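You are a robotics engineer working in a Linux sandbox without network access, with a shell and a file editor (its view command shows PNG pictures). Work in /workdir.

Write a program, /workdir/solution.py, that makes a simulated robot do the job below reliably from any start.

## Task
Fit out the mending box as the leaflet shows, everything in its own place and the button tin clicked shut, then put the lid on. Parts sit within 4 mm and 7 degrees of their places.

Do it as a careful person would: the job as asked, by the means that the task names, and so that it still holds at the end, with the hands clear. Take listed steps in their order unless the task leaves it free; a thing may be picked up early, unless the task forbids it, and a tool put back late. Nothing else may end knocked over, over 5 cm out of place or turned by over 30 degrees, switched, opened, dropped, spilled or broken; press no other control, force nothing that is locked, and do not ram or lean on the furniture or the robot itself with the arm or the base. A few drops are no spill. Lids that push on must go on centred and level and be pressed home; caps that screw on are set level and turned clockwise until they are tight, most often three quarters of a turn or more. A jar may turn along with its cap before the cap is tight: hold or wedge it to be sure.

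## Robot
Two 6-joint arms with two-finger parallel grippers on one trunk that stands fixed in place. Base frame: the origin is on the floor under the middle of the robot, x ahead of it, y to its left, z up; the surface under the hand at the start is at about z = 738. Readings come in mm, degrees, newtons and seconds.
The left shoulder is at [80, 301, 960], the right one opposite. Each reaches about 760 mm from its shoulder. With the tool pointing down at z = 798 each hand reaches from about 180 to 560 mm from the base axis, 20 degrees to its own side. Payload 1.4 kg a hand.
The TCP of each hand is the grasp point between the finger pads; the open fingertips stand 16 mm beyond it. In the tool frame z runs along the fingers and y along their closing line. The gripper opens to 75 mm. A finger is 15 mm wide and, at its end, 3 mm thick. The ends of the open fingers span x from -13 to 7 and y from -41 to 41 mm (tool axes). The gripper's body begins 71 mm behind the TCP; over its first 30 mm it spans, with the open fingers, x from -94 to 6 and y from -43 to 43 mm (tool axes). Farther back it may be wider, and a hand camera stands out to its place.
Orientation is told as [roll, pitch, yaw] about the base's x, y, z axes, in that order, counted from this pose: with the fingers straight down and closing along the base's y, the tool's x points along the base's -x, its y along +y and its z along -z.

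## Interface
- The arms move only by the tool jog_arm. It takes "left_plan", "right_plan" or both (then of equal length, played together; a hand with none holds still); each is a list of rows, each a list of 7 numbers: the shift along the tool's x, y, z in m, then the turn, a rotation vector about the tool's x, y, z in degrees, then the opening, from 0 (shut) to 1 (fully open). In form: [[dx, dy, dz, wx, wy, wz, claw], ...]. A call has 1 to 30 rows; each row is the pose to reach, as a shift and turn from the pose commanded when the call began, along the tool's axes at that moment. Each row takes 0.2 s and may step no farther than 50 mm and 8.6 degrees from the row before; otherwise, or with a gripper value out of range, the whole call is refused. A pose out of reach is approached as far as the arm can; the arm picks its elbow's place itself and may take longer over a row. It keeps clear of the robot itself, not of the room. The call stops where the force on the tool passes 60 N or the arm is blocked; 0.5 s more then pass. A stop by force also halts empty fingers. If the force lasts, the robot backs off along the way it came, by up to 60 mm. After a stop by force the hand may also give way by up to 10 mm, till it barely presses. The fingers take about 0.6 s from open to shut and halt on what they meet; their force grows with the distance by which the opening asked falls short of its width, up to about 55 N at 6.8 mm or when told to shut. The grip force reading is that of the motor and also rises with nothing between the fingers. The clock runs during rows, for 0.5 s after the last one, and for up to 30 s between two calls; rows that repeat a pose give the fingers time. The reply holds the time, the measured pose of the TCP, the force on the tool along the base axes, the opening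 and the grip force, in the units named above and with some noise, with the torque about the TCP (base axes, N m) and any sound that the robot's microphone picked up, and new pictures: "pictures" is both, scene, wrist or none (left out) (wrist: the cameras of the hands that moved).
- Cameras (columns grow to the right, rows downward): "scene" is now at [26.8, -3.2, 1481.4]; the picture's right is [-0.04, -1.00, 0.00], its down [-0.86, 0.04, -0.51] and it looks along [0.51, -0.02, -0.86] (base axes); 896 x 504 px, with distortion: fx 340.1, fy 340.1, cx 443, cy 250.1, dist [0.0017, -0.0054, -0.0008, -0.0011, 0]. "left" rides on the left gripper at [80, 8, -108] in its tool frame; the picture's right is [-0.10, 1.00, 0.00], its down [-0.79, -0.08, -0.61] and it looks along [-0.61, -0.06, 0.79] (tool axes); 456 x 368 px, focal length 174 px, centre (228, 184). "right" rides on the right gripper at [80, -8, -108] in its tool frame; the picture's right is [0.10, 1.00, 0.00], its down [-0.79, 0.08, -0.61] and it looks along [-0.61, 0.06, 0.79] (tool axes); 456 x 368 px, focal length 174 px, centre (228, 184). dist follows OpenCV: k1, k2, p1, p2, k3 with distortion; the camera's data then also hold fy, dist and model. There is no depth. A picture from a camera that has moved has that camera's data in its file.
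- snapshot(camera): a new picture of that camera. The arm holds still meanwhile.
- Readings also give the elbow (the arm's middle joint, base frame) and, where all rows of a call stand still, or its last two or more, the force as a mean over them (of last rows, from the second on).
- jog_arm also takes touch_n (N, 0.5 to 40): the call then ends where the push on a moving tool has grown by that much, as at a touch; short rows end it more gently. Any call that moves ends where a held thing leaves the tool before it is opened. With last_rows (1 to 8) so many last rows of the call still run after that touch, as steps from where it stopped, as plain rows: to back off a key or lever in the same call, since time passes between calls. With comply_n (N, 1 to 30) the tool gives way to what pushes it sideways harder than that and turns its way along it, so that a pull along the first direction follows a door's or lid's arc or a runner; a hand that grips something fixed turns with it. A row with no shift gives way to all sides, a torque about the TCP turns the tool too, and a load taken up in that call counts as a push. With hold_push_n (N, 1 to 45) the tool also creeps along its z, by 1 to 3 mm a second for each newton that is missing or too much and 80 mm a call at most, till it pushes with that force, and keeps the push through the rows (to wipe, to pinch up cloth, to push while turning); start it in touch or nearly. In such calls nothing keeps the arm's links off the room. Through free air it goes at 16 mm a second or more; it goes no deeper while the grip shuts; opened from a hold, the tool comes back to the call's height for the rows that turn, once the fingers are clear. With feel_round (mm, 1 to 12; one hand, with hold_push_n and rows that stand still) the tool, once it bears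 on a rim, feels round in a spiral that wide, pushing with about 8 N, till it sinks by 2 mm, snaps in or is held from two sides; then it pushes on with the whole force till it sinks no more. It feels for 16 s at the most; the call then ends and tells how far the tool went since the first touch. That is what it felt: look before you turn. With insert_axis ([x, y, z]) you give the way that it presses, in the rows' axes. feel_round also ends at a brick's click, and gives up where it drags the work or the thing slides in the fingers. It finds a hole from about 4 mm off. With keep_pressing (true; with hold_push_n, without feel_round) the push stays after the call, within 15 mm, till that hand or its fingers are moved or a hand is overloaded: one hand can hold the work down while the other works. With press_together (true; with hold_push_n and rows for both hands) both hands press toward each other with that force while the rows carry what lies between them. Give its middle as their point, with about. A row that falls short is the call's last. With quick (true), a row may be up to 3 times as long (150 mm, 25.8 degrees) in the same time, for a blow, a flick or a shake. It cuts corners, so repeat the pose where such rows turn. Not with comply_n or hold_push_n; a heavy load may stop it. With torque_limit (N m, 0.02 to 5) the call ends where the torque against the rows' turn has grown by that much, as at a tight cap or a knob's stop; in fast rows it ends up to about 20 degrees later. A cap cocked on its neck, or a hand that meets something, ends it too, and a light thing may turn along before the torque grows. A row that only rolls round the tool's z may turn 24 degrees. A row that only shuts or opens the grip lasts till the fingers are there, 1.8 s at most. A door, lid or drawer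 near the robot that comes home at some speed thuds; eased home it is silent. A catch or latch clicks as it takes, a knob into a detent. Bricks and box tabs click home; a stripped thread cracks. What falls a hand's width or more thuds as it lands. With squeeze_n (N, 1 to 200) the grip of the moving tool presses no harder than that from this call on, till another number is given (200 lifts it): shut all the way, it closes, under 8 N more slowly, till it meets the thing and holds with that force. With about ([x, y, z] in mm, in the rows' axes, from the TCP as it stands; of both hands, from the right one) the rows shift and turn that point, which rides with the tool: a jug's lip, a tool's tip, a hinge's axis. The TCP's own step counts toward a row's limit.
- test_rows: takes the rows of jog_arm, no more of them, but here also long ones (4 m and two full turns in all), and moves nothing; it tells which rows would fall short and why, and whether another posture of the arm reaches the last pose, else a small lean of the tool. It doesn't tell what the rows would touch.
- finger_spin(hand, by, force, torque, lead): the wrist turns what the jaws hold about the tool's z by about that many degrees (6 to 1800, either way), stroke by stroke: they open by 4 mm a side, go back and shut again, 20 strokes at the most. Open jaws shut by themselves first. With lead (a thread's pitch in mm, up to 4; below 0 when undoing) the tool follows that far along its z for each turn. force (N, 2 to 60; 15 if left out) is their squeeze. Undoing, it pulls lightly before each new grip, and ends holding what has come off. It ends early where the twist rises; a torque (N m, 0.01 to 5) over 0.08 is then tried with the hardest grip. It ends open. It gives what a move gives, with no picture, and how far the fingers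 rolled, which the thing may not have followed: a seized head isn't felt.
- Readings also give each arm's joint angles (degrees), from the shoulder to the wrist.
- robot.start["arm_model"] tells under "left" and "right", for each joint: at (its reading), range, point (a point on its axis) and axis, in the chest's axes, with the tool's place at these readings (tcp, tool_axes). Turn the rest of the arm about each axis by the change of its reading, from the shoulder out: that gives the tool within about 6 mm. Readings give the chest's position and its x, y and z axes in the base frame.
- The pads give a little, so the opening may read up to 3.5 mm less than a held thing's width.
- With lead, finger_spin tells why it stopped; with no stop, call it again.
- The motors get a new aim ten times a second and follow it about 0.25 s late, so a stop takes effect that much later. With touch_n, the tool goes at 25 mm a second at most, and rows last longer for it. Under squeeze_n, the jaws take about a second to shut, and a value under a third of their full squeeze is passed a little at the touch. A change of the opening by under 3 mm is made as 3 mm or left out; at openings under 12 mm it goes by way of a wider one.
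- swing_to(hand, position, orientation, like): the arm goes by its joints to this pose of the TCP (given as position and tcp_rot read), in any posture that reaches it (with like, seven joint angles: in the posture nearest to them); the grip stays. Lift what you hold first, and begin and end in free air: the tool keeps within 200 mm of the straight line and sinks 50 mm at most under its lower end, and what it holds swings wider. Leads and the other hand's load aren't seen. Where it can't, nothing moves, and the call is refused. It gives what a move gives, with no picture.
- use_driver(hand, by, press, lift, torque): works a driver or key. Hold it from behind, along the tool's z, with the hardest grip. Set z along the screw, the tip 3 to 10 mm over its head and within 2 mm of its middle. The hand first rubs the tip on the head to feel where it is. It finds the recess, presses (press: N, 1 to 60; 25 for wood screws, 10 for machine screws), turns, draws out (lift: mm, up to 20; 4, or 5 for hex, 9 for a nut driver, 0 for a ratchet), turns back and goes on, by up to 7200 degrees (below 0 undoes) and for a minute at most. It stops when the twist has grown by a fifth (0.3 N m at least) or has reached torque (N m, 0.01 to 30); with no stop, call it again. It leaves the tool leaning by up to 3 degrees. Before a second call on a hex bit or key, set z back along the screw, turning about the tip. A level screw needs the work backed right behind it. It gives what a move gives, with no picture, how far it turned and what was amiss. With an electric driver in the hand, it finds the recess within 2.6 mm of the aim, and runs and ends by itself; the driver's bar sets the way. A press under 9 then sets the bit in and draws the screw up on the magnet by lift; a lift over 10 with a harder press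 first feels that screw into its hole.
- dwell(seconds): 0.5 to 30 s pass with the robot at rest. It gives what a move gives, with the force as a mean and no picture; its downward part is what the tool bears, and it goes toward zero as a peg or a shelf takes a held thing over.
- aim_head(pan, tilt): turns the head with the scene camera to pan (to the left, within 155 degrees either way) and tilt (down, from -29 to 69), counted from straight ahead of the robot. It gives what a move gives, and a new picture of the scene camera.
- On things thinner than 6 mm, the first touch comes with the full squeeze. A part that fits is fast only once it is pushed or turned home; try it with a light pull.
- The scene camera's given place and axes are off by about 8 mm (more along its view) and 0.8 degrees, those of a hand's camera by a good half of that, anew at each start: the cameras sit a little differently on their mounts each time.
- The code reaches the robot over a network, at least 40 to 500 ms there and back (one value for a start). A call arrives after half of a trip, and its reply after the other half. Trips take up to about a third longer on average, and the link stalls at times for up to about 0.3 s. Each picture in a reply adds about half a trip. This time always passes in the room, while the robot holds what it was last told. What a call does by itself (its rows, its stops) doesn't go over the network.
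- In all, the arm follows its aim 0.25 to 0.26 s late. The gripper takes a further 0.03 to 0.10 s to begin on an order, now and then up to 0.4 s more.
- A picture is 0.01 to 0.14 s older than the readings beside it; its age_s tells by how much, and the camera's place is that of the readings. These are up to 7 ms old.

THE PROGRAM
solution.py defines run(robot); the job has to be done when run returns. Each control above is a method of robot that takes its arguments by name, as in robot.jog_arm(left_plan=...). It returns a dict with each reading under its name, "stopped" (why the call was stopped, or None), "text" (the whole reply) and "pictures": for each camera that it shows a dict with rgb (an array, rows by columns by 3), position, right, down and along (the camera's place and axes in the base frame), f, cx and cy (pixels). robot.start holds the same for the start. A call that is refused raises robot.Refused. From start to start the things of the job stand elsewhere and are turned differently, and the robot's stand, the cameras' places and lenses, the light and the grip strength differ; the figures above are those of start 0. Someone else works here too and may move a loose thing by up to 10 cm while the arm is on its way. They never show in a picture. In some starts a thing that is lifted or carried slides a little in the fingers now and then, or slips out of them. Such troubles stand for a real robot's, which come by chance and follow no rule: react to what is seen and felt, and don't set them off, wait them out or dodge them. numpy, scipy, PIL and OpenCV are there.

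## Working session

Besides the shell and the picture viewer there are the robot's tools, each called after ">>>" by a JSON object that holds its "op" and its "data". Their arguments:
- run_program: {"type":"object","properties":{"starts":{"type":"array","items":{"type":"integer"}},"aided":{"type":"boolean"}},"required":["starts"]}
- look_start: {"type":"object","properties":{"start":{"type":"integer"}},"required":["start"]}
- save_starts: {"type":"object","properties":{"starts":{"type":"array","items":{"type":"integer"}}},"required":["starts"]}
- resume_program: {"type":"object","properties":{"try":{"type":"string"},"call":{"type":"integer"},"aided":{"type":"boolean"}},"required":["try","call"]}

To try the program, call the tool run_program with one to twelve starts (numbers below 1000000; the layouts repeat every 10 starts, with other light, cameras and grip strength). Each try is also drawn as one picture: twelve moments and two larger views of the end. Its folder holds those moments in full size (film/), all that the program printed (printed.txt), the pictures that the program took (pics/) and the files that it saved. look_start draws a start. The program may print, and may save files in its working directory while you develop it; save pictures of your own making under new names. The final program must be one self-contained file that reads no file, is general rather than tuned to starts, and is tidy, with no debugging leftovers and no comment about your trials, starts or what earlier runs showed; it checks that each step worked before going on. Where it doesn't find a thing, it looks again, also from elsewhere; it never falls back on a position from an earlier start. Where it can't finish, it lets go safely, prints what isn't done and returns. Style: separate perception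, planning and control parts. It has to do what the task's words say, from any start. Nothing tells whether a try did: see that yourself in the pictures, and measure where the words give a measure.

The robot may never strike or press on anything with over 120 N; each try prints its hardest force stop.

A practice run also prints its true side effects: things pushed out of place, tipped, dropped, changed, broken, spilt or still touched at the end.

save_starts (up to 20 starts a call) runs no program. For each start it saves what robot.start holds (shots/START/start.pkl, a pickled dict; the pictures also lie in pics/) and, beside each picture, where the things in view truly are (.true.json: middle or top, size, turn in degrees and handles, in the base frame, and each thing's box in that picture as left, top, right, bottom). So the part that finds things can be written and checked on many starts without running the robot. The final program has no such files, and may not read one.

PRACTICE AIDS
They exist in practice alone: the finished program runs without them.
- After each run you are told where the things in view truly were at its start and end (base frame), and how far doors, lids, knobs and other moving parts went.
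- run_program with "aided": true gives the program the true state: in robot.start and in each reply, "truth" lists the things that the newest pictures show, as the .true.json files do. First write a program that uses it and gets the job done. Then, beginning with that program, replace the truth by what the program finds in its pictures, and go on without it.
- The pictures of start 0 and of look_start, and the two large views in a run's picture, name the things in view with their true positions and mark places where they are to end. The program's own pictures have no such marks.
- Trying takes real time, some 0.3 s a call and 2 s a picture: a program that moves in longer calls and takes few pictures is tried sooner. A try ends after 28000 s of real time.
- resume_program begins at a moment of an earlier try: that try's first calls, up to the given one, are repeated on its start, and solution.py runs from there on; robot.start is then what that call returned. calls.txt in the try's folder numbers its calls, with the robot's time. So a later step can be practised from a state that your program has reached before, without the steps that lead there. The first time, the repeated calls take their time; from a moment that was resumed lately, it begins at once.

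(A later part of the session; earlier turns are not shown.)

```bash
cd /workdir && cat src/a_geometry.py src/b_models.py
```

```text
"""Fits out the mending box as its leaflet shows and puts the lid on.

The file has five parts: geometry, models of the things, perception, planning and control.
Lengths are in mm and angles in degrees; poses are 4 x 4 matrices in the base frame.
"""
import contextlib
import copy
import functools
import itertools

import cv2
import numpy as np
from scipy import ndimage
from scipy.spatial import ConvexHull
from scipy.spatial.transform import Rotation

# ======================================================================================
# Geometry
# ======================================================================================

UP = np.array([0.0, 0.0, 1.0])
SIDES = ("left", "right")


def unit(v):
    v = np.asarray(v, float)
    return v / np.maximum(np.linalg.norm(v, axis=-1, keepdims=True), 1e-12)


def length(v):
    return float(np.linalg.norm(v))


def pose(shift=(0, 0, 0), turn=(0, 0, 0)):
    """The pose with this origin, turned by this rotation vector."""
    T = np.eye(4)
    T[:3, :3] = cv2.Rodrigues(np.radians(np.asarray(turn, float)))[0]
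    T[:3, 3] = shift
    return T


def spin(angle):
    return pose(turn=(0, 0, angle))


def inverse(T):
    out = np.eye(4)
    out[:3, :3] = T[:3, :3].T
    out[:3, 3] = -T[:3, 3] @ T[:3, :3]
    return out


def carry(T, points):
    return np.asarray(points, float) @ T[:3, :3].T + T[:3, 3]


def carry_all(poses, points):
    """The points as carried by each of an array of poses."""
    return points @ poses[:, :3, :3].transpose(0, 2, 1) + poses[:, None, :3, 3]


def moved(T, shift=(0, 0, 0), turn=(0, 0, 0), about=None):
    """T turned about a point (its own origin by default) and shifted, along the outer axes."""
    about = T[:3, 3] if about is None else np.asarray(about, float)
    M = pose(turn=turn)
    M[:3, 3] = about - M[:3, :3] @ about + shift
    return M @ T


def raised(T, height):
    return moved(T, UP * height)


def difference(A, B):
    """The shift and turn, along the outer axes, that take pose B to pose A."""
    turn = Rotation.from_matrix(A[:3, :3] @ B[:3, :3].T).as_rotvec(degrees=True)
    return np.r_[A[:3, 3] - B[:3, 3], turn]


def between(A, B, share):
    step = difference(B, A) * share
    return moved(A, step[:3], step[3:])


def heading(v):
    return float(np.degrees(np.arctan2(v[1], v[0])))


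def angle_between(a, b):
    return float(np.degrees(np.arccos(np.clip(unit(a) @ unit(b), -1, 1))))


def ring(count):
    angles = np.arange(count) * 2 * np.pi / count
    return np.c_[np.cos(angles), np.sin(angles), np.zeros(count)]


class Hull:
    """A convex solid given by its corners."""

    def __init__(self, corners, paint):
        self.corners, self.paint = np.asarray(corners, float), paint
        self.middle = (self.corners.min(0) + self.corners.max(0)) / 2
        self.reach = np.linalg.norm(self.corners - self.middle, axis=1).max()
        hull = ConvexHull(self.corners)
        planes = hull.equations[np.unique(hull.equations.round(4), axis=0, return_index=True)[1]]
        self.normals, self.offsets = planes[:, :3], planes[:, 3]
        creases = {tuple(sorted(np.delete(face, k))) for i, face in enumerate(hull.simplices) for k in range(3)
                   if hull.equations[i, :3] @ hull.equations[hull.neighbors[i, k], :3] < 0.999}
        points, tangents = [], []
        for a, b in self.corners[sorted(creases)]:
            count = int(np.clip(length(b - a) / 4.7, 1, 24))
            points.append(a + np.outer((np.arange(count) + 0.5) / count, b - a))
            tangents.append(np.tile(unit(b - a), (count, 1)))
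        self.points, self.tangents = np.vstack(points), np.vstack(tangents)

    def edges(self, eye):
        return self.points, self.tangents

    def hit(self, eye, rays):
        """Distance along each ray to the surface (inf for a miss) and the normal there."""
        slope = self.normals @ rays.T
        t = -(self.normals @ eye + self.offsets)[:, None] / np.where(slope == 0, 1e-12, slope)
        entries = np.where(slope < 0, t, -np.inf)
        entry = entries.max(0)
        inside = (entry > 0) & (entry < np.where(slope >= 0, t, np.inf).min(0))
        return np.where(inside, entry, np.inf), self.normals[entries.argmax(0)]

    def distance(self, points):
        return (points @ self.normals.T + self.offsets).max(-1)


def block(xs, ys, zs, paint):
    return Hull(list(itertools.product(xs, ys, zs)), paint)


class Round:
    """An upright cylinder or cone, with a bore if wanted."""

    def __init__(self, zs, radii, paint, bore=0.0, at=(0, 0)):
        self.zs, self.radii = np.asarray(zs, float), np.broadcast_to(radii, 2).astype(float)
        self.paint, self.bore, self.foot = paint, bore, np.array([*at, 0.0])
        self.flare = np.diff(self.radii)[0] / np.diff(self.zs)[0]
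        self.middle = self.foot + UP * self.zs.mean()
        self.reach = np.hypot(self.radii.max(), np.diff(self.zs)[0] / 2)
        circles = list(zip(self.zs, self.radii)) + [(z, bore) for z in self.zs if bore]
        spokes = [ring(int(np.clip(r * 1.57, 8, 28))) for _, r in circles]
        self.points = np.vstack([self.foot + UP * z + r * s for (z, r), s in zip(circles, spokes)])
        self.corners, self.tangents = self.points, np.cross(UP, np.vstack(spokes))

    def radius(self, z):
        return self.radii[0] + self.flare * (z - self.zs[0])

    def edges(self, eye):
        """Its circles and the two lines of its outline as seen from the eye."""
        eye = eye - self.foot
        grazing = self.radius(eye[2]) / max(np.hypot(*eye[:2]), 1e-6)
        if abs(grazing) >= 1:
            return self.points, self.tangents
        count = int(np.clip(np.diff(self.zs)[0] / 3.7, 1, 10))
        z = self.zs[0] + np.diff(self.zs)[0] * (np.arange(count) + 0.5) / count
        points, tangents = [self.points], [self.tangents]
        for angle in np.arctan2(eye[1], eye[0]) + np.array([-1, 1]) * np.arccos(grazing):
            spoke = np.array([np.cos(angle), np.sin(angle), 0])
            points.append(self.foot + np.outer(z, UP) + np.outer(self.radius(z), spoke))
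            tangents.append(np.tile(unit(UP + self.flare * spoke), (count, 1)))
        return np.vstack(points), np.vstack(tangents)

    def hit(self, eye, rays):
        eye = eye - self.foot
        dx, dy, dz = rays.T
        a, b, c = dx * dx + dy * dy, eye[0] * dx + eye[1] * dy, eye[0] ** 2 + eye[1] ** 2
        r0, grow = self.radius(eye[2]), self.flare * dz
        with np.errstate(invalid="ignore", divide="ignore"):
            qa, qb = a - grow * grow, b - r0 * grow
            walls = [(-qb - np.sqrt(qb * qb - qa * (c - r0 * r0))) / qa]
            if self.bore:
                walls.append((-b + np.sqrt(b * b - a * (c - self.bore ** 2))) / a)
            end = int(eye[2] > self.zs.mean())
            t = (self.zs[end] - eye[2]) / dz
            square = (a * t + 2 * b) * t + c
            hits = [np.where((t > 0) & (square <= self.radii[end] ** 2) & (square >= self.bore ** 2), t, np.inf)]
            for t in walls:
                z = eye[2] + t * dz
                hits.append(np.where((t > 0) & (z >= self.zs[0]) & (z <= self.zs[1]), t, np.inf))
        face, t = np.argmin(hits, 0), np.min(hits, 0)
        out = unit((eye + np.minimum(t, 1e5)[:, None] * rays) * [1, 1, 0])
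        normal = np.where(face[:, None] == 2, -out, (out - self.flare * UP) / np.hypot(1, self.flare))
        normal[face == 0] = UP * (2 * end - 1)
        return t, normal

    def distance(self, points):
        points = points - self.foot
        r, z = np.hypot(points[..., 0], points[..., 1]), points[..., 2]
        side = (r - self.radius(np.clip(z, *self.zs))) / np.hypot(1, self.flare)
        if self.bore:
            side = np.maximum(side, self.bore - r)
        return np.maximum(side, np.maximum(self.zs[0] - z, z - self.zs[1]))


class Body:
    """Solids that move as one: they are given at nominal size, and scale sizes them."""

    def __init__(self, name, solids, T=None, scale=1.0, paint=None):
        self.name, self.solids, self.T, self.scale, self.paint = name, solids, T, scale, paint or solids[0].paint
        self.corners = np.vstack([s.corners for s in solids])
        self.middle = (self.corners.min(0) + self.corners.max(0)) / 2
        self.reach = np.linalg.norm(self.corners - self.middle, axis=1).max() + 0.5
        self.bounds = np.array([(s.corners.min(0), s.corners.max(0)) for s in solids])

    def at(self, T):
        other = copy.copy(self)
        other.T = T
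        return other

    @property
    def centre(self):
        return self.outward(self.middle)

    @property
    def foot(self):
        return self.outward(self.corners)[:, 2].min()

    def samples(self):
        """Some points spread through the body."""
        return self.outward(self.middle + 0.7 * (self.corners[::max(len(self.corners) // 25, 1)] - self.middle))

    def outward(self, points):
        return carry(self.T, np.asarray(points, float) * self.scale)

    def inward(self, points):
        return (points - self.T[:3, 3]) @ self.T[:3, :3] / self.scale

    def edges(self, eye):
        eye = self.inward(eye)
        points, tangents = zip(*(s.edges(eye) for s in self.solids))
        return np.vstack(points), np.vstack(tangents)

    def distance(self, points, limit):
        """Distance from each point to the body, or the limit if that is less."""
        out, corners = np.full(len(points), float(limit)), self.outward(self.corners)
        near = within(points, corners.min(0) - limit, corners.max(0) + limit)
        if len(near):
            local = np.asfortranarray(self.inward(points[near]))
            for solid, (low, high) in zip(self.solids, self.bounds):
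                some = within(local, low - limit, high + limit)
                if len(some):
                    out[near[some]] = np.minimum(out[near[some]], solid.distance(local[some]) * self.scale)
        return out


def within(points, low, high):
    """Indices of the points between two corners."""
    some = np.flatnonzero((points[:, 0] > low[0]) & (points[:, 0] < high[0]) & (points[:, 2] < high[2]))
    y = points[some, 1]
    return some[(y > low[1]) & (y < high[1]) & (points[some, 2] > low[2])]


def rays_toward(thing, eye, rays):
    """Indices of the rays that pass through the thing's bounding sphere."""
    to = thing.middle - eye
    square = to @ to - thing.reach ** 2
    return np.flatnonzero(rays @ to > np.sqrt(square)) if square > 0 else np.arange(len(rays))


def shade(paint, normals, rays):
    """The colour of a surface under light from above; metal is bright where it mirrors what is above."""
    if paint in METALS:
        light = np.clip(0.6 + rays[:, 2] - 2 * (rays * normals).sum(1) * normals[:, 2], 0.33, 1)
    else:
        light = 0.52 + 0.48 * np.maximum(normals[:, 2], -0.4)
    return np.maximum(light[:, None] * np.add(PAINT[paint], 18) - 18, 6)


def trace(bodies, eye, rays):
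    """What each ray from the eye meets: its distance, its expected colour and the body's index."""
    depth, owner = np.full(len(rays), np.inf), np.full(len(rays), -1)
    colour = np.tile(np.float32(PAINT["table"]), (len(rays), 1))
    for index, body in enumerate(bodies):
        local_eye, local_rays = body.inward(eye), rays @ body.T[:3, :3]
        towards = rays_toward(body, local_eye, local_rays)
        local_rays = local_rays[towards]
        for solid in body.solids if len(towards) else ():
            some = rays_toward(solid, local_eye, local_rays)
            if len(some):
                t, normal = solid.hit(local_eye, local_rays[some])
                first = t * body.scale < depth[towards[some]]
                which = towards[some[first]]
                depth[which], owner[which] = t[first] * body.scale, index
                colour[which] = shade(solid.paint, normal[first] @ body.T[:3, :3].T, rays[which])
    return depth, colour, owner


def unhidden(points, eye, bodies, slack):
    """Which of the points lie no more than the slack behind the bodies, as seen from the eye."""
    return trace(bodies, eye, unit(points - eye))[0] > np.linalg.norm(points - eye, axis=1) - slack


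def clearance(points, bodies, limit):
    """Distance from each of an array of points to the nearest of the bodies, or the limit if that is less."""
    flat = np.asfortranarray(points.reshape(-1, 3))
    low, high, nearest = flat.min(0) - limit, flat.max(0) + limit, np.full(len(flat), float(limit))
    for body in bodies:
        if length(np.clip(body.centre, low, high) - body.centre) < body.reach * body.scale:
            nearest = np.minimum(nearest, body.distance(flat, limit))
    return nearest.reshape(points.shape[:-1])


# ======================================================================================
# Models of the robot and of the things, the things at nominal size
# ======================================================================================

PAINT = {
    "table": (109, 124, 106), "tray": (70, 74, 78), "lining": (160, 146, 120), "walnut": (130, 84, 48),
    "beech": (195, 155, 100), "ply": (215, 188, 138), "oak": (130, 94, 58), "hole": (34, 22, 12), "hand": (55, 54, 52),
    "white": (200, 195, 185), "yellow": (205, 165, 35), "red": (160, 38, 34), "green": (42, 106, 48), "blue": (44, 76, 155),
    "black": (38, 38, 36), "purple": (104, 58, 135), "cap": (240, 236, 224), "gold": (185, 145, 55), "silver": (210, 208, 205),
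    "grey": (125, 123, 120), "crimson": (168, 50, 52), "orange": (222, 98, 44), "pink": (222, 132, 165), "tin": (50, 105, 145),
    "buttons": (135, 125, 100), "paper": (215, 210, 203), "basket": (185, 180, 160),
}
METALS = ("gold", "silver")

# The six joints that move, each counted about its own axis.
SHOULDERS = {"left": np.array([60.0, 300.0, 960.0]), "right": np.array([60.0, -300.0, 960.0])}
OUTWARD = {"left": 1, "right": -1}
JOINT_OFFSETS = ((0, 0, 0), (20, 0, 0), (0, 0, 264), (-60, 0, 245), (0, 0, 73.9), (0, 0, 0))
JOINT_AXES = np.eye(3)[[2, 1, 1, 1, 0, 2]]
JOINT_LIMITS = np.array([[-120, -80, 19, -86, -84, -116], [120, 116, 168, 86, 84, 116]])
WRIST_TO_TCP = np.array([44.0, 0.0, 166.4])
FULL_OPENING = 75.0


def joint_frames(side, joints):
    """The frame of each joint and, last, that of the tool."""
    frames = [pose(SHOULDERS[side])]
    for offset, axis, angle in zip(JOINT_OFFSETS, JOINT_AXES, joints):
        frames.append(frames[-1] @ pose(offset, axis * angle))
    return frames[1:] + [frames[-1] @ pose(WRIST_TO_TCP)]


def joints_for(side, tools):
    """Joint angles for a tool pose or an array of them; out of reach the elbow comes out straight."""
    x, z = tools[..., :3, 0], tools[..., :3, 2]
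    wrist = tools[..., :3, 3] - tools[..., :3, :3] @ WRIST_TO_TCP - SHOULDERS[side]
    out = unit(wrist * [1, 1, 0])
    pitch = np.arctan2((z * out).sum(-1), z[..., 2]) % (2 * np.pi)
    far, high = (wrist * out).sum(-1) - 20 - 73.9 * np.sin(pitch), wrist[..., 2] - 73.9 * np.cos(pitch)
    upper, fore = 264.0, np.hypot(60, 245)
    bend = np.arccos(np.clip((far ** 2 + high ** 2 - upper ** 2 - fore ** 2) / (2 * upper * fore), -1, 1))
    shoulder = np.arctan2(far, high) - np.arctan2(fore * np.sin(bend), upper + fore * np.cos(bend))
    elbow = bend + np.arctan2(60, 245)
    level = out * np.cos(pitch)[..., None] - UP * np.sin(pitch)[..., None]
    return np.degrees(np.stack([np.arctan2(out[..., 1], out[..., 0]), shoulder, elbow, pitch - shoulder - elbow,
                                np.arcsin(np.clip((z * np.cross(out, UP)).sum(-1), -1, 1)),
                                np.arctan2((np.cross(level, x) * z).sum(-1), (level * x).sum(-1))], -1))


def reachable(side, tool):
    """The tool pose itself, or else a near one that the joints allow."""
    joints = joints_for(side, tool)
    allowed = np.clip(joints, *JOINT_LIMITS)
    return tool if (joints == allowed).all() else joint_frames(side, allowed)[-1]


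# Sections through a finger, from its tip: z, the x of its back and its thickness. Its front is straight.
FINGER = ((15, -4.3, 2.3), (3, -15.5, 4.1), (-14, -25.8, 7.5), (-42, -49.7, 19.4), (-54, -92, 24.3), (-65, -92, 25.2))
FINGER_FRONT = 6.5


def finger_solids(opening):
    return [Hull([(x, sign * (opening / 2 + y), z) for z, back, thick in pair for x in (back, FINGER_FRONT)
                  for y in (0, thick)], "hand") for sign in (-1, 1) for pair in zip(FINGER, FINGER[1:])]


def palm_solids(opening):
    half = max(opening / 2 + 26, 44)
    return [block((-94, 6), (-half, half), (-74, -62), "hand"), block((-94, 0), (-44, 44), (-100, -74), "hand"),
            Round((-170, -100), 30, "hand", at=(-44, 0))]


@functools.lru_cache(maxsize=None)
def hand_body(opening):
    return Body("hand", finger_solids(opening) + palm_solids(opening))


CAMERA = block((75, 99), (-20, 20), (-130, -106), "hand")


@functools.lru_cache(maxsize=None)
def hand_points(opening):
    """Points all over a hand and its camera, the closest together at the fingertips."""
    heights, backs, thicknesses = np.transpose(FINGER[::-1])
    points = []
    for z, count in ((15, 3), (9, 4), (3, 4), (-5, 5), (-14, 5), (-23, 5), (-32, 5), (-42, 5), (-54, 7)):
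        xs = np.linspace(np.interp(z, heights, backs), FINGER_FRONT, count)
        section = [(x, np.interp(z, heights, thicknesses)) for x in xs] + [(x, 0) for x in xs[[0, -1]] if z < 0]
        points += [(x, sign * (opening / 2 + y), z) for x, y in section for sign in (-1, 1)]
    plate, palm, wrist = palm_solids(opening)
    points += itertools.product(np.linspace(-94, 6, 5), np.linspace(-1, 1, 5) * plate.corners[:, 1].max(), [-62])
    return np.vstack([points, palm.corners, wrist.corners[::7], CAMERA.corners])


LIMBS = [Body("limb", [Round((-30, size + 30), radius, "hand")]) for size, radius in ((264, 45), (252, 42), (74, 38))]
LIMBS.append(Body("limb", [CAMERA, block((0, 75), (-15, 15), (-135, -95), "hand")]))


def limb_bodies(side, tool):
    """The upper arm, forearm, wrist and camera for a pose of the tool."""
    frames = joint_frames(side, joints_for(side, tool))
    return [limb.at(T) for limb, T in zip(LIMBS, (frames[1], frames[2] @ pose(turn=(0, -13.8, 0)), frames[3], tool))]


# The box's frame: x to the right as the leaflet draws it, y to the back, z up from the table.
FLOOR, SHOULDER, LIP = 10.0, 45.7, 52.4
SPINDLES = dict(zip(("white", "yellow", "red", "green", "blue", "black"), ((x, 53) for x in (-111, -69, -21, 21, 69, 111))))
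SOCKETS = {"green": (-20, -3), "purple": (20, -3)}
PEGS = {"gold": (-110, -3), "silver": (-70, -3)}
TIN_RING, CUSHION_RING, MUSHROOM_SOCKET, TAPE_FRAME = (0, -52), (-90, -52), (90, -11), (90, -58)
LONG_SLOT, SHORT_SLOTS = 20, (-45, 45)
TRAY_FLOOR, LEAFLET_WIDTH = 6.0, 450.0
ROUND = 48


def frame_solids(inner, outer, zs, paint, at=(0, 0)):
    """Four walls round a rectangle, given by its inner and outer half sizes."""
    x, y = at
    return [wall for s in (-1, 1) for wall in (
        block((x + s * inner[0], x + s * outer[0]), (y - outer[1], y + outer[1]), zs, paint),
        block((x - outer[0], x + outer[0]), (y + s * inner[1], y + s * outer[1]), zs, paint))]


def box_solids():
    solids = [block((-135, 135), (-85, 85), (0, FLOOR), "lining")]
    solids += frame_solids((135, 85), (145, 95), (0, SHOULDER), "walnut")
    solids += frame_solids((135, 85), (137.8, 87.6), (SHOULDER, LIP), "walnut")
    solids += frame_solids((26.3, 10.6), (30.3, 14.6), (FLOOR, 21.5), "beech", TAPE_FRAME)
    for end, rib in itertools.product((-1, 1), (np.array([3.9, 6.2]), np.array([-3.9, -6.2]))):
        solids.append(block((end * 135, end * 129.3), LONG_SLOT + rib, (FLOOR, 51.6), "walnut"))
        solids += [block(x + rib, (end * 85, end * 79.3), (FLOOR, 51.6), "walnut") for x in SHORT_SLOTS]
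    for colour, at in SPINDLES.items():
        solids += [Round((FLOOR, FLOOR + 0.3), 10.6, colour, at=at), Round((FLOOR, 42.8), 3, "beech", at=at)]
    for colour, at in zip(("gold", "grey"), PEGS.values()):
        solids += [Round((FLOOR, FLOOR + 0.3), 11.8, colour, at=at), Round((FLOOR, 56), 5.4, "beech", at=at)]
    solids += [Round((FLOOR, 27), 11.8, colour, 8.9, at) for colour, at in SOCKETS.items()]
    return solids + [Round((FLOOR, 29.5), 12.9, "beech", 10.7, MUSHROOM_SOCKET),
                     Round((FLOOR, 18), 26.9, "beech", 23.4, TIN_RING), Round((FLOOR, 18), 29.2, "beech", 25.8, CUSHION_RING)]


def lid_solids():
    return (frame_solids((128.8, 78), (145, 95), (37, 40.2), "walnut") + frame_solids((140, 90), (145, 95), (0, 37), "walnut")
            + [block((-128.8, 128.8), (-10.4, 10.4), (37, 40.2), "walnut"), block((-35, 35), (-6.7, 6.7), (40.2, 64), "beech")])


def divider_solids(half, notches, notched, whole):
    """A divider that is notched between two heights and whole between two others."""
    ends = np.reshape([-half, *(x + side for x in notches for side in (-3, 3)), half], (-1, 2))
    return [block((-half, half), (-2.1, 2.1), whole, "ply")] + [block(xs, (-2.1, 2.1), notched, "ply") for xs in ends]


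def tray_solids(half):
    inner = np.subtract(half, 3)
    return [block(*np.outer(inner, (-1, 1)), (0, TRAY_FLOOR), "tray")] + frame_solids(inner, half, (0, 11.5), "tray")


def notions_tray_solids():
    stands = [Round((TRAY_FLOOR, 17.4), radius, "oak", radius - 2.4, (-36.6, y)) for y, radius in ((97.5, 12.2), (30, 13.2), (-37.4, 12.2))]
    return tray_solids((159, 139)) + stands + [Round((TRAY_FLOOR, 34.5), 5.5, "beech", at=(-113, y)) for y in (30, -104.7)]


def basket_solids(outline):
    out = unit(outline - outline.mean(0))
    return [Hull(np.vstack([outline - 12 * out, outline + 6 * out + UP * 120]), "basket")]


def leaflet_solids():
    tent = [(x, y, z) for x, z in ((0, 0), (0.355, 0.615), (0.71, 0)) for y in (-0.5, 0.5)]
    return [Hull(np.multiply(tent, LEAFLET_WIDTH), "paper")]


def lathe(profile, paint):
    return [Round((low[0], high[0]), (low[1], high[1]), paint) for low, high in zip(profile, profile[1:])]


def dome(z, radius, height, paint):
    return lathe([(z + height * np.sin(a), radius * np.cos(a)) for a in np.radians((-35, -12, 12, 35, 58, 80))], paint)


class Thing(Body):
    """A body that stands on the table.

    rests are the tilts about its x at which it stays put, the usual one first. It looks the same in
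    so many turns about its z, and upside down if it is reversible.
    """

    def __init__(self, name, solids, scale=1.0, paint=None, rests=(0,), turns=1, reversible=False):
        super().__init__(name, solids, None, scale, paint)
        self.rests, self.turns, self.reversible = [pose(turn=(tilt, 0, 0)) for tilt in rests], turns, reversible
        flips = [moved(np.eye(4), turn=(angle, 0, 0), about=self.middle * scale) for angle in (0, 180)[:1 + reversible]]
        self.symmetries = np.array([flip @ spin(360 * k / turns) for flip in flips for k in range(turns)])
        self.grain = float(np.clip(np.ptp(self.corners, axis=0).min() / 10, self.reach / 55, 10).clip(1.3))
        self.certainty = 0.0

    def standing(self, T, place):
        """The pose, turned like T, in which it stands on a place."""
        body = self.at(T)
        return moved(T, np.subtract(place, [*body.centre[:2], body.foot]))

    def likest(self, T, other):
        """Of the poses that look like T, the one turned most like another."""
        poses = T @ self.symmetries
        return poses[np.einsum("nij,ij->n", poses[:, :3, :3], other[:3, :3]).argmax()]

    def gap(self, T, other):
        """How far its middle is shifted, and how far it is turned, between two poses."""
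        turn = difference(self.likest(T, other), other)[3:]
        turn = np.cross(turn, other[:3, 2]) if self.turns == ROUND else turn
        return length(self.at(T).centre - self.at(other).centre), length(turn)

    def ways_to_rest(self, step):
        """Its different resting orientations, at most so many degrees apart."""
        ways = []
        for rest, angle in itertools.product(self.rests, np.linspace(0, 360, 4 * int(np.ceil(90 / step)), endpoint=False)):
            T = spin(angle) @ rest
            if not ways or np.einsum("nij,mij->nm", (T @ self.symmetries)[:, :3, :3], np.array(ways)[:, :3, :3]).max() < 1 + 2 * np.cos(np.radians(step / 2)):
                ways.append(T)
        return ways


class Part(Thing):
    """A thing that belongs in the box.

    seat is its pose in the box and mouth the height above that at which it enters its holder.
    Each pinch is a point to grip it at, the direction in which the fingers close and its width there.
    notch is the x of a notch that makes its ends differ; a lid is pushed on.
    """

    def __init__(self, name, solids, scale, seat, mouth, pinches, squeeze=22, notch=None, lid=False, **looks):
        super().__init__(name, solids, scale, **looks)
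        self.notch, self.lid, self.last_seen = notch, lid, None
        self.seat, self.mouth, self.squeeze = moved(seat, seat[:3, 3] * (scale - 1)), mouth * scale, squeeze
        self.pinches = [(np.multiply(point, scale), np.array(closing, float), width * scale) for point, closing, width in pinches]
        self.seated, self.failures, self.trouble = False, 0, "its turn did not come"

    def forget(self):
        self.last_seen = self.last_seen if self.T is None else self.centre
        self.T, self.certainty, self.seated = None, 0.0, False


def round_part(name, solids, scale, place, mouth, heights, width, level=FLOOR, **more):
    pinches = [((0, 0, height), (0, 1, 0), width) for height in heights]
    return Part(name, solids, scale, pose((*place, level)), mouth, pinches, turns=ROUND, **more)


def divider(name, solids, scale, seat, offsets, **more):
    pinches = [((x, 0, 30), (0, 1, 0), 4) for x in offsets]
    return Part(name, solids, scale, seat, LIP - FLOOR, pinches, squeeze=35, **more)


def reel(colour, scale):
    solids = [Round((4.3, 47.7), 12.2, colour), Round((0, 4.3), 12.9, "beech", 4.4), Round((47.7, 52), 12.9, "beech", 4.4),
              Round((0.3, 51.7), 4.4, "hole")]
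    return round_part(colour + " reel", solids, scale, SPINDLES[colour], 35, (43, 34, 26), 26, rests=(0, 90), reversible=True, squeeze=40)


def needle_case(colour, scale):
    solids = [Round((0, 45.6), 7.6, colour)] + lathe([(45.6, 8.2), (59.2, 8.2), (63, 6.3)], "cap")
    return round_part(colour + " needle case", solids, scale, SOCKETS[colour], 17, (50, 40, 30), 16, rests=(0, 90))


def thimble(metal, scale):
    solids = [Round((0, 2), 9.6, metal, 6.8), Round((0.3, 2), 6.8, "hole")] + lathe([(2, 9.3), (20.4, 8.2), (22, 6.9)], metal)
    return round_part(metal + " thimble", solids, scale, PEGS[metal], 20, (10, 13), 18.5, level=38, rests=(0, 94, 180), squeeze=16)


def tape_measure(scale):
    rim = carry(spin(7.5), ring(24))
    rim *= 25.5 / (np.abs(rim) ** 3.5).sum(1, keepdims=True) ** (1 / 3.5)
    solids = [Hull(np.vstack([rim - UP * 9.1, rim + UP * 9.1]), "pink"), Round((-9.3, 9.3), 11.1, "cap")]
    pinches = [((0, 11, 0), (0, 0, 1), 18), ((0, 4, 0), (1, 0, 0), 50), ((0, 0, 2), (1, 0, 0), 50)]
    return Part("tape measure", solids, scale, pose((*TAPE_FRAME, FLOOR + 25.2), (90, 0, 0)), 11.5, pinches,
                rests=(90, 0), turns=4, reversible=True, squeeze=18)


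def leaflet_steps(scale):
    """The parts, step by step as the leaflet has them put in."""
    tin = [Round((0, 44.2), 22.4, "tin", 19.5), Round((1, 45.7), 19.5, "buttons")]
    cushion = dome(27.6, 26.1, 26, "crimson") + [Round((0, 18), 24.7, "oak")]
    mushroom = dome(47.5, 21.5, 16.8, "orange") + [Round((0, 40), 9, "oak")]
    return [
        [divider("long divider", divider_solids(134.3, SHORT_SLOTS, (21, 42), (0, 21)), scale,
                 pose((0, LONG_SLOT, FLOOR)), (0, 22, 70, 100), turns=2)],
        [divider(f"short divider {k + 1}", divider_solids(84.3, [LONG_SLOT], (0, 21), (21, 42)), scale,
                 pose((x, 0, FLOOR), (0, 0, 90)), (-8, -35, 46, -60, 62), notch=LONG_SLOT)
         for k, x in enumerate(SHORT_SLOTS)],
        [reel(colour, scale) for colour in SPINDLES],
        [needle_case(colour, scale) for colour in SOCKETS] + [thimble(metal, scale) for metal in PEGS],
        [round_part("button tin", tin, scale, TIN_RING, 8, (34, 38), 44.5, rests=(0, 90), squeeze=16),
         round_part("pin cushion", cushion, scale, CUSHION_RING, 8, (27, 30), 52, rests=(0, 90), squeeze=16)],
        [round_part("tin lid", lathe([(0, 24.8), (12, 24.8)], "silver"), scale, TIN_RING, 11, (6.5, 8.5), 49.5,
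                    level=FLOOR + 35, squeeze=16, lid=True)],
        [round_part("darning mushroom", mushroom, scale, MUSHROOM_SOCKET, 19.5, (47,), 42, rests=(0, 75)), tape_measure(scale)],
        [Part("box lid", lid_solids(), scale, pose((0, 0, SHOULDER)), LIP - SHOULDER,
              [((x, 0, 53), (0, 1, 0), 13) for x in (0, 12, 22)], squeeze=55, lid=True, turns=2)],
    ]


PLATFORM = Body("platform", [block((-300, 152), (-400, 400), (840, 894), "hand"), Round((894, 1250), 25, "hand")], np.eye(4))
```

```bash
cd /workdir && cat src/c_vision.py src/c_vision2.py
```

```text
# ======================================================================================
# Perception
# ======================================================================================

class View:
    """A picture with a pinhole camera; told is the camera's pose as given, T as estimated."""

    def __init__(self, picture, camera=None, reply=None):
        self.camera, self.reply, self.hands, self.spotter, self.registered = camera, reply, [], None, False
        self.f, self.centre = picture["f"], np.array([picture["cx"], picture["cy"]]) - 0.5
        self.rgb = np.asarray(picture["rgb"], np.float32)
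        if picture.get("dist") is not None:
            K = np.array([[self.f, 0, self.centre[0]], [0, self.f, self.centre[1]], [0, 0, 1]])
            real = K.copy()
            real[1, 1] = picture.get("fy", self.f)
            maps = cv2.initUndistortRectifyMap(real, np.asarray(picture["dist"], float), None, K,
                                               self.rgb.shape[1::-1], cv2.CV_32FC1)
            self.rgb = np.clip(cv2.remap(self.rgb, *maps, cv2.INTER_CUBIC, borderMode=cv2.BORDER_REPLICATE), 0, 255)
        self.size = np.array(self.rgb.shape[1::-1])
        self.told = np.eye(4)
        self.told[:3, :3] = Rotation.from_matrix(np.c_[picture["right"], picture["down"], picture["along"]]).as_matrix()
        self.told[:3, 3] = picture["position"]
        self.T = self.told.copy()

    @property
    def eye(self):
        return self.T[:3, 3]

    def project(self, points):
        local = (points - self.eye) @ self.T[:3, :3]
        return local[..., :2] / np.maximum(local[..., 2:], 1e-3) * self.f + self.centre

    def rays(self, pixels):
        flat = (np.asarray(pixels, float) - self.centre) / self.f
        return unit(np.concatenate([flat, np.ones_like(flat[..., :1])], -1)) @ self.T[:3, :3].T

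    def on_level(self, pixels, z):
        rays = self.rays(pixels)
        return self.eye + rays * ((z - self.eye[2]) / np.minimum(rays[..., 2:], -1e-3))

    def shows(self, pixels, margin=0):
        return ((pixels > margin) & (pixels < self.size - 1 - margin)).all(-1)

    def sees(self, points, bodies, slack):
        """Which of the points are in the picture and not hidden by the bodies."""
        return self.shows(self.project(points), 5) & unhidden(points, self.eye, bodies, slack)

    def sample(self, pixels, image=None):
        """Interpolated values of the picture, or of a map of its size, at a 2-D array of pixels."""
        return cv2.remap(self.rgb if image is None else image, np.float32(pixels), None, cv2.INTER_LINEAR,
                         borderMode=cv2.BORDER_REPLICATE)


class Outline:
    """The visible edges of a body in a view, each with the colours expected across it."""

    ACROSS = np.arange(-3.25, 3.3, 0.5)

    def __init__(self, view, body, others):
        self.view, self.body = view, body
        scene = [body] + [b for b in others if b.name != body.name]
        points, tangents = body.edges(view.eye)
        world = body.outward(points)
        keep = np.flatnonzero(view.shows(view.project(world), 4))
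        offset = world[keep] - view.eye
        distance = np.linalg.norm(offset, axis=1)
        keep = keep[trace(scene, view.eye, offset / distance[:, None])[0] > distance - 0.3]
        pixels = view.project(world[keep])
        along = unit(view.project(body.outward(points[keep] + 0.1 * tangents[keep])) - pixels)
        normals = along[:, ::-1] * [1, -1]
        rays = view.rays(pixels[:, None] + self.ACROSS[:, None] * normals[:, None])
        colours = trace(scene, view.eye, rays.reshape(-1, 3))[1].reshape(-1, len(self.ACROSS), 3)
        steps = np.diff(colours, axis=1)
        clear = np.linalg.norm(steps[:, steps.shape[1] // 2], axis=1) > 22
        self.points, self.pixels, self.normals = points[keep][clear], pixels[clear], normals[clear]
        self.index = keep[clear]
        self.flanks = tint(colours[clear][:, [3, -4]])
        self.plain = np.linalg.norm(steps[clear][:, [3, 4, 5, 7, 8, 9]], axis=-1).sum(1) < 20
        self.steps = ndimage.gaussian_filter1d(steps[clear], 1.7, axis=1, mode="constant")

    def __len__(self):
        return len(self.points)

    def match(self, span):
        """Scores how well the picture agrees with each edge at shifts up to span pixels across it.

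        Either the colours change across the edge as expected, or there is a step between the expected hues in any light.
        """
        self.shifts = np.arange(-2 * span, 2 * span + 1) / 2
        across = np.arange(-3.25 - span, 3.3 + span, 0.5)
        line = self.pixels[:, None] + across[:, None] * self.normals[:, None]
        along = (self.normals[:, ::-1] * [1, -1])[:, None]
        colours = sum(self.view.sample(line + k * along) for k in (-0.8, 0, 0.8)) / 3
        count = self.steps.shape[1]
        window, peak = np.float32(np.exp(-0.5 * ((np.arange(count) - count // 2) / [[4.0], [1.7]]) ** 2))
        slides = np.lib.stride_tricks.sliding_window_view(np.diff(colours, axis=1), count, axis=1)
        common = np.einsum("nsck,nkc->ns", slides, self.steps * window[:, None])
        power = np.einsum("nsck,k->ns", slides * slides, window) + 40
        expected = (self.steps ** 2).sum(2) @ window[:, None]
        step = np.linalg.norm(slides @ (peak * window), axis=-1) / np.sqrt(peak ** 2 @ window * power)
        tints = tint(colours)
        gaps = np.stack([tints[:, k:k + len(self.shifts)] for k in (3, count - 3)], 2) - self.flanks[:, None]
        alike = np.exp(-0.5 * (gaps ** 2).sum(2) @ np.square([0.4, 0.4, 0.15])) * self.plain[:, None]
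        self.scores = np.maximum(common / np.sqrt(expected * (power + 0.08 * expected)), step * alike)

    def offsets(self):
        """How far each edge has moved across itself since the outline was taken."""
        return ((self.view.project(self.body.outward(self.points)) - self.pixels) * self.normals).sum(1)

    def best(self, near, spread):
        """Each edge's most likely shift, given that it lies about so near to a guess, and its score."""
        s = self.scores
        peaks = np.where((s[:, 1:-1] >= s[:, :-2]) & (s[:, 1:-1] > s[:, 2:]), s[:, 1:-1], 0)
        k = (peaks ** 3 / (1 + ((self.shifts[1:-1] - near[:, None]) / spread) ** 2)).argmax(1) + 1
        rows = np.arange(len(s))
        a, b, c = s[rows, k - 1], s[rows, k], s[rows, k + 1]
        return self.shifts[k] + np.clip(0.25 * (c - a) / np.maximum(2 * b - a - c, 1e-6), -0.5, 0.5), peaks[rows, k - 1]

    def confirmed(self):
        """How many of the edges the picture shows where the body now puts them."""
        now = self.offsets()
        shift, score = self.best(now, 0.7)
        return np.sum((score > 0.5) & (np.abs(shift - now) < 1))


def agreement(outlines, doubt):
    """The share of the edges that are confirmed, reckoned as if there were so many more that are not."""
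    return float(sum(outline.confirmed() for outline in outlines) / (sum(map(len, outlines)) + doubt))


def fit(arrange, count, sights, spans=(5, 2), extra=None):
    """Fits models to pictures.

    arrange(x) places cameras and bodies by count numbers that are a priori standard normal.
    sights() gives (view, body, other bodies) for all that is to be compared. extra(), if given,
    returns further residuals in units of their uncertainty. Returns x, its covariance and the outlines.
    """
    x, covariance, outlines = np.zeros(count), np.eye(count), []
    for span in spans:
        arrange(x)
        outlines = [o for o in (Outline(*sight) for sight in sights()) if len(o) >= 6]
        if not outlines:
            break

        def readings(values):
            arrange(values)
            return np.concatenate([o.offsets() for o in outlines] + [extra() if extra else []])

        for outline in outlines:
            outline.match(span)
        base = readings(x)
        J = np.array([readings(x + 1e-3 * e) - base for e in np.eye(count)]).T / 1e-3
        ends = np.cumsum([len(o) for o in outlines])
        step = np.zeros(count)
        for spread in np.geomspace(span * 0.8, 0.45, 9):
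            now = base + J @ step
            wanted, weights = np.zeros(len(base)), np.ones(len(base))
            for outline, end in zip(outlines, ends):
                rows = slice(end - len(outline), end)
                wanted[rows], score = outline.best(now[rows], spread)
                trust = np.clip((score - 0.3) / 0.5, 0, 1) ** 2 / (1 + ((wanted[rows] - now[rows]) / spread / 1.5) ** 2) ** 2
                weights[rows] = trust / (spread ** 2 * (1 + len(outline) / 150))
            covariance = np.linalg.inv(J.T @ (J * weights[:, None]) + np.eye(count))
            step = covariance @ (J.T @ (weights * (wanted - base)) - x)
        x = x + step
    arrange(x)
    return x, covariance, outlines


def search(arrange, trials, sight):
    """Of many trial values for arrange, the one whose edges fall best on those of the picture."""
    arrange(np.zeros(trials.shape[1]))
    outline = Outline(*sight)
    view, body = outline.view, outline.body
    if len(outline) < 6:
        return np.zeros(trials.shape[1])
    some = np.linspace(0, len(outline) - 1, min(len(outline), 400)).astype(int)
    drift = []
    for e in np.eye(trials.shape[1]):
        arrange(1e-3 * e)
        drift.append((view.project(body.outward(outline.points[some])) - outline.pixels[some]) / 1e-3)
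    smooth = cv2.GaussianBlur(view.rgb, (0, 0), 1.2)
    slopes = [cv2.Sobel(smooth, -1, *order, scale=1 / 8) for order in ((1, 0), (0, 1))]
    strength = np.sqrt((slopes[0] ** 2 + slopes[1] ** 2).sum(2, keepdims=True) + 60)
    expected = unit(outline.steps[some, 5:8].sum(1))
    scores = []
    for batch in np.array_split(trials, 1 + len(trials) // 1000):
        pixels = outline.pixels[some] + np.tensordot(batch, drift, 1)
        scores.append(sum(np.einsum("tnc,nc->t", view.sample(pixels, slopes[k] / strength) * view.shows(pixels)[..., None],
                                    expected * outline.normals[some, k, None]) for k in (0, 1)))
    best = trials[np.concatenate(scores).argmax()]
    arrange(best)
    return best


def grid(*ranges):
    """All combinations of steps within each (reach, step) to either side of zero."""
    axes = [np.arange(-int(reach / step), int(reach / step) + 1) * step for reach, step in ranges]
    return np.stack(np.meshgrid(*axes, indexing="ij"), -1).reshape(-1, len(axes)).astype(float)


UNLIKE = 2.3
CELL = 4.0
MAP = np.stack(np.meshgrid(np.arange(40, 960, CELL), np.arange(-900, 1000, CELL), [0.0]), -1)[:, :, 0]


def chroma(rgb):
    """Two numbers for the hue and depth of a colour, and the logarithm of its brightness."""
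    total = rgb.sum(-1, keepdims=True) + 45
    return np.concatenate([rgb @ np.float32([[0.71, 0.41], [-0.71, 0.41], [0, -0.82]]) / total, np.log(total)], -1)


def tint(rgb):
    """A colour in units of how much the look of one paint varies."""
    c = chroma(rgb)
    depth = np.linalg.norm(c[..., :2], axis=-1, keepdims=True) + 1e-6
    return np.concatenate([2.8 * c[..., :2] * np.arcsinh(depth / 0.1) / depth, 2.2 * c[..., 2:]], -1)


def unlike(gap):
    return np.minimum(np.log1p((gap * gap).sum(-1)), UNLIKE)


def unlike_paint(seen, expected):
    """How badly a tint fits an expected one; it may well be darker, for lying in a shadow."""
    gap = seen - expected
    gap[..., 2] = np.maximum(gap[..., 2], 0.6 * gap[..., 2])
    return unlike(gap)


def pixel_grid(width, height):
    return np.stack(np.meshgrid(np.arange(width), np.arange(height)), -1)


def blurred(image, sigma):
    return cv2.GaussianBlur(np.float32(image), (0, 0), sigma)


def commonest(hues, usual):
    """The most frequent of the hues that are not far from the usual one."""
    weights = np.exp(-0.5 * ((hues - usual) ** 2).sum(1) / 0.028 ** 2)
    counts = np.histogram2d(*(hues - usual).T, 81, [(-0.1, 0.1)] * 2, weights=weights)[0]
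    return usual + (np.array(np.unravel_index(blurred(counts, 3).argmax(), counts.shape)) - 40) * 0.2 / 81


def room_within(area):
    """How far each cell of an area of the map lies from its border."""
    return np.minimum(cv2.distanceTransform(np.uint8(area), cv2.DIST_L2, 5), 1e4) * CELL


def grown(area, distance):
    return room_within(~area) <= distance if distance > 0 else room_within(area) > -distance


def pieces(area, gap=0):
    """The cells of each connected piece of an area, the largest first."""
    labels, count = ndimage.label(grown(area, gap) if gap else area)
    return sorted((MAP[area & (labels == k + 1)] for k in range(count)), key=len, reverse=True)


def corners_of(cells):
    """The corners of the convex outline of some cells, anticlockwise."""
    corners = cv2.approxPolyDP(cv2.convexHull(np.float32(cells[:, :2])), CELL, True)[:, 0]
    return np.c_[corners, np.zeros(len(corners))]


def rectangle_round(points, angle):
    """The corners of the smallest rectangle at an angle that holds the points."""
    local = carry(spin(-angle), points)
    return carry(spin(angle), list(itertools.product(*zip(local.min(0), local.max(0)))))


def covered(outlines):
    """The cells of the map that lie within any of some convex outlines."""
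    cells = np.zeros(MAP.shape[:2], np.uint8)
    for corners in outlines:
        cv2.fillConvexPoly(cells, cv2.convexHull(np.int32(((corners - MAP[0, 0])[:, :2] / CELL).round())), 1)
    return cells > 0


def footprints(bodies):
    return covered(body.outward(body.corners) for body in bodies)


class Spotter:
    """Finds things in one view by their colours, where the backdrop does not explain the picture."""

    def __init__(self, view, backdrop, level, top):
        self.view, self.backdrop = view, backdrop
        shape = view.rgb.shape[:2]
        _, expected, owner = trace(backdrop, view.eye, view.rays(pixel_grid(*view.size)).reshape(-1, 3))
        grounds = np.array([body.solids[0].paint for body in backdrop] + ["table"])[owner].reshape(shape)
        colours = chroma(blurred(view.rgb, 0.7))
        strange, light, cover = np.full(shape, UNLIKE), np.zeros(shape), np.full(shape, 1e-3)
        spots = view.on_level(pixel_grid(*view.size), level)[..., :2]
        over_top = view.sample((spots - MAP[0, 0, :2]) / CELL, np.float32(top)) > 0.5
        misfits = {paint: np.full(shape, np.inf) for paint in ("table", "tray")}
        self.clear, self.vivid = grounds != "hand", np.linalg.norm(colours[..., :2], axis=-1) > 0.2
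        for paint in misfits:
            usual, samples = chroma(np.float32(PAINT[paint])), colours[(grounds == paint) & over_top][::7]
            if len(samples) < 50:
                continue
            off = (colours[..., :2] - commonest(samples[:, :2], usual[:2])) / 0.02
            bright = colours[..., 2] > np.median(samples[:, 2]) + 0.33
            misfits[paint] = (off * off).sum(-1) + 2 * bright
            bare = (grounds == paint) & (misfits[paint] < 2)
            for _ in range(2):
                weight, total = blurred(bare, 10) + 1e-4, blurred(bare * (colours[..., 2] - usual[2]), 10)
                brighter = colours[..., 2] - usual[2] - total / weight
                bare &= np.abs(brighter) < 0.3
            light, cover = light + total, cover + weight
            gap = np.dstack([off, np.maximum(brighter, 0) / 0.14, np.minimum(brighter, 0) / 0.55])
            strange = np.minimum(strange, np.where(weight > 0.01, unlike(gap), UNLIKE))
        self.bare = self.clear & (misfits["table"] < np.minimum(misfits["tray"] + 0.5, 2))
        self.like_tray = misfits["tray"] < np.minimum(misfits["table"], 2)
        light = np.clip(blurred(light, 12) / blurred(cover, 12), -0.8, 0.4)
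        self.lit = np.float32(view.rgb * np.exp(-0.8 * light)[..., None])
        built = np.where(np.isin(grounds, ("table", "tray")), UNLIKE, unlike_paint(tint(self.lit), tint(expected).reshape(*shape, 3)))
        built[np.isin(grounds, ("paper", "basket")) | (grounds == "table") & ~over_top] = 1.0
        built[~self.clear] = 0
        self.strange = np.float32(np.minimum(strange, ndimage.minimum_filter(built, 3)))

    def mapped(self, image, level):
        pixels = self.view.project(MAP + UP * level)
        return (self.view.sample(pixels, np.float32(image)) > 0.5) & self.view.shows(pixels)

    def places(self, body, level, others, area, count):
        """Where within an area of the table's map the body's colours gather most."""
        view = self.view
        points = MAP + UP * level
        pixels = view.project(points)
        strange = self.strange.copy()
        for other in others:
            corners = view.project(other.outward(other.corners))
            if np.abs(corners).max() < 5000:
                cv2.fillConvexPoly(strange, cv2.convexHull(np.int32(corners.round())), 0)
        seen = tint(view.sample(pixels, self.lit))
        shades = tint(np.outer((1, 0.7, 0.45), PAINT[body.paint]))
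        gain = view.sample(pixels, strange) - 0.4 - np.min([unlike(seen - shade) for shade in shades], 0)
        gain = np.maximum(gain, 0) * view.shows(pixels) * grown(area, 30)
        width = 0.4 * body.reach / CELL
        gain = (blurred(gain, width) - 0.8 * blurred(gain, 2.2 * width)) * area
        places, least = [], 0.1 * max(gain.max(), 0.02)
        while len(places) < count and gain.max() > least:
            places.append(points[np.unravel_index(gain.argmax(), gain.shape)])
            gain[np.linalg.norm(points - places[-1], axis=-1) < max(0.85 * body.reach, 20)] = 0
        return places


class Patch:
    """A small square of a view around a place, in which poses of a thing are compared with the picture."""

    def __init__(self, spotter, thing, place, others, leeway):
        self.view, self.thing, self.place = view, _, _ = spotter.view, thing, place
        distance, along = length(place - view.eye), unit(place - view.eye)
        self.grain = max(thing.grain, 0.6 * distance / view.f)
        self.width, self.slide = 2 * int(thing.reach * thing.scale * 1.1 / self.grain) + 7, int(leeway / self.grain)
        right = unit(np.cross(along, view.T[:3, 1]))
        self.axes = np.array([right, np.cross(along, right)]) * self.grain
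        size = self.width + 2 * self.slide
        points = place + (pixel_grid(size, size) - size // 2) @ self.axes
        pixels, rays = view.project(points), unit(points - view.eye)
        self.seen = tint(view.sample(pixels, spotter.lit))
        depth, colour, owner = (a.reshape(size, size, *a.shape[1:]) for a in trace(others + spotter.backdrop, view.eye, rays.reshape(-1, 3)))
        explained = np.where((owner >= 0) & (owner < len(others)), 0.7 * unlike_paint(self.seen, tint(colour)), UNLIKE)
        self.strange = np.minimum(view.sample(pixels, spotter.strange), ndimage.minimum_filter(explained, 3))
        self.open = (depth > distance - 0.6 * thing.reach) & view.shows(pixels)
        self.rays = rays[self.slide:size - self.slide, self.slide:size - self.slide].reshape(-1, 3)
        self.gains = {}

    def gain(self, key, colour):
        """How much better than the backdrop this colour explains each pixel, for each slide."""
        if key not in self.gains:
            gain = np.float32((self.strange - 0.3 - unlike_paint(self.seen, tint(colour))) * self.open)
            self.gains[key] = np.lib.stride_tricks.sliding_window_view(gain, (2 * self.slide + 1,) * 2)
        return self.gains[key]

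    def centred(self, T, point):
        """The pose shifted on its level until the thing's middle is seen at a point."""
        middle = self.thing.at(T).centre
        return moved(T, self.view.on_level(self.view.project(point), middle[2]) - middle) if self.slide else T

    def match(self, T):
        """Slides the thing to where it explains most; gives the area explained, the area in view and the pose."""
        T = self.centred(T, self.place)
        _, colour, owner = trace([self.thing.at(T)], self.view.eye, self.rays)
        gap, nearest = ndimage.distance_transform_edt(owner.reshape(-1, self.width) < 0, return_indices=True)
        rows, columns = np.nonzero(gap <= 3)
        colour = colour.reshape(-1, self.width, 3)[tuple(nearest[:, rows, columns])]
        keys, firsts, groups = np.unique(np.round(np.log(colour) * 5) @ [1, 64, 4096], return_index=True, return_inverse=True)
        inside, beside, total = gap[rows, columns] == 0, gap[rows, columns] > 1, np.zeros((2 * self.slide + 1,) * 2)
        for group, (key, first) in enumerate(zip(keys, firsts)):
            gain, own, rim = self.gain(key, colour[first]), inside & (groups == group), beside & (groups == group)
            total += gain[rows[own], columns[own]].sum(0) - 0.8 * np.maximum(gain[rows[rim], columns[rim]], 0).sum(0)
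        down, across = np.unravel_index(total.argmax(), total.shape)
        in_view = self.open[rows[inside] + down, columns[inside] + across].sum()
        T = self.centred(T, self.place + (np.array([across, down]) - self.slide) @ self.axes)
        return total.max() / (UNLIKE - 0.3) * self.grain ** 2, in_view * self.grain ** 2, T
```

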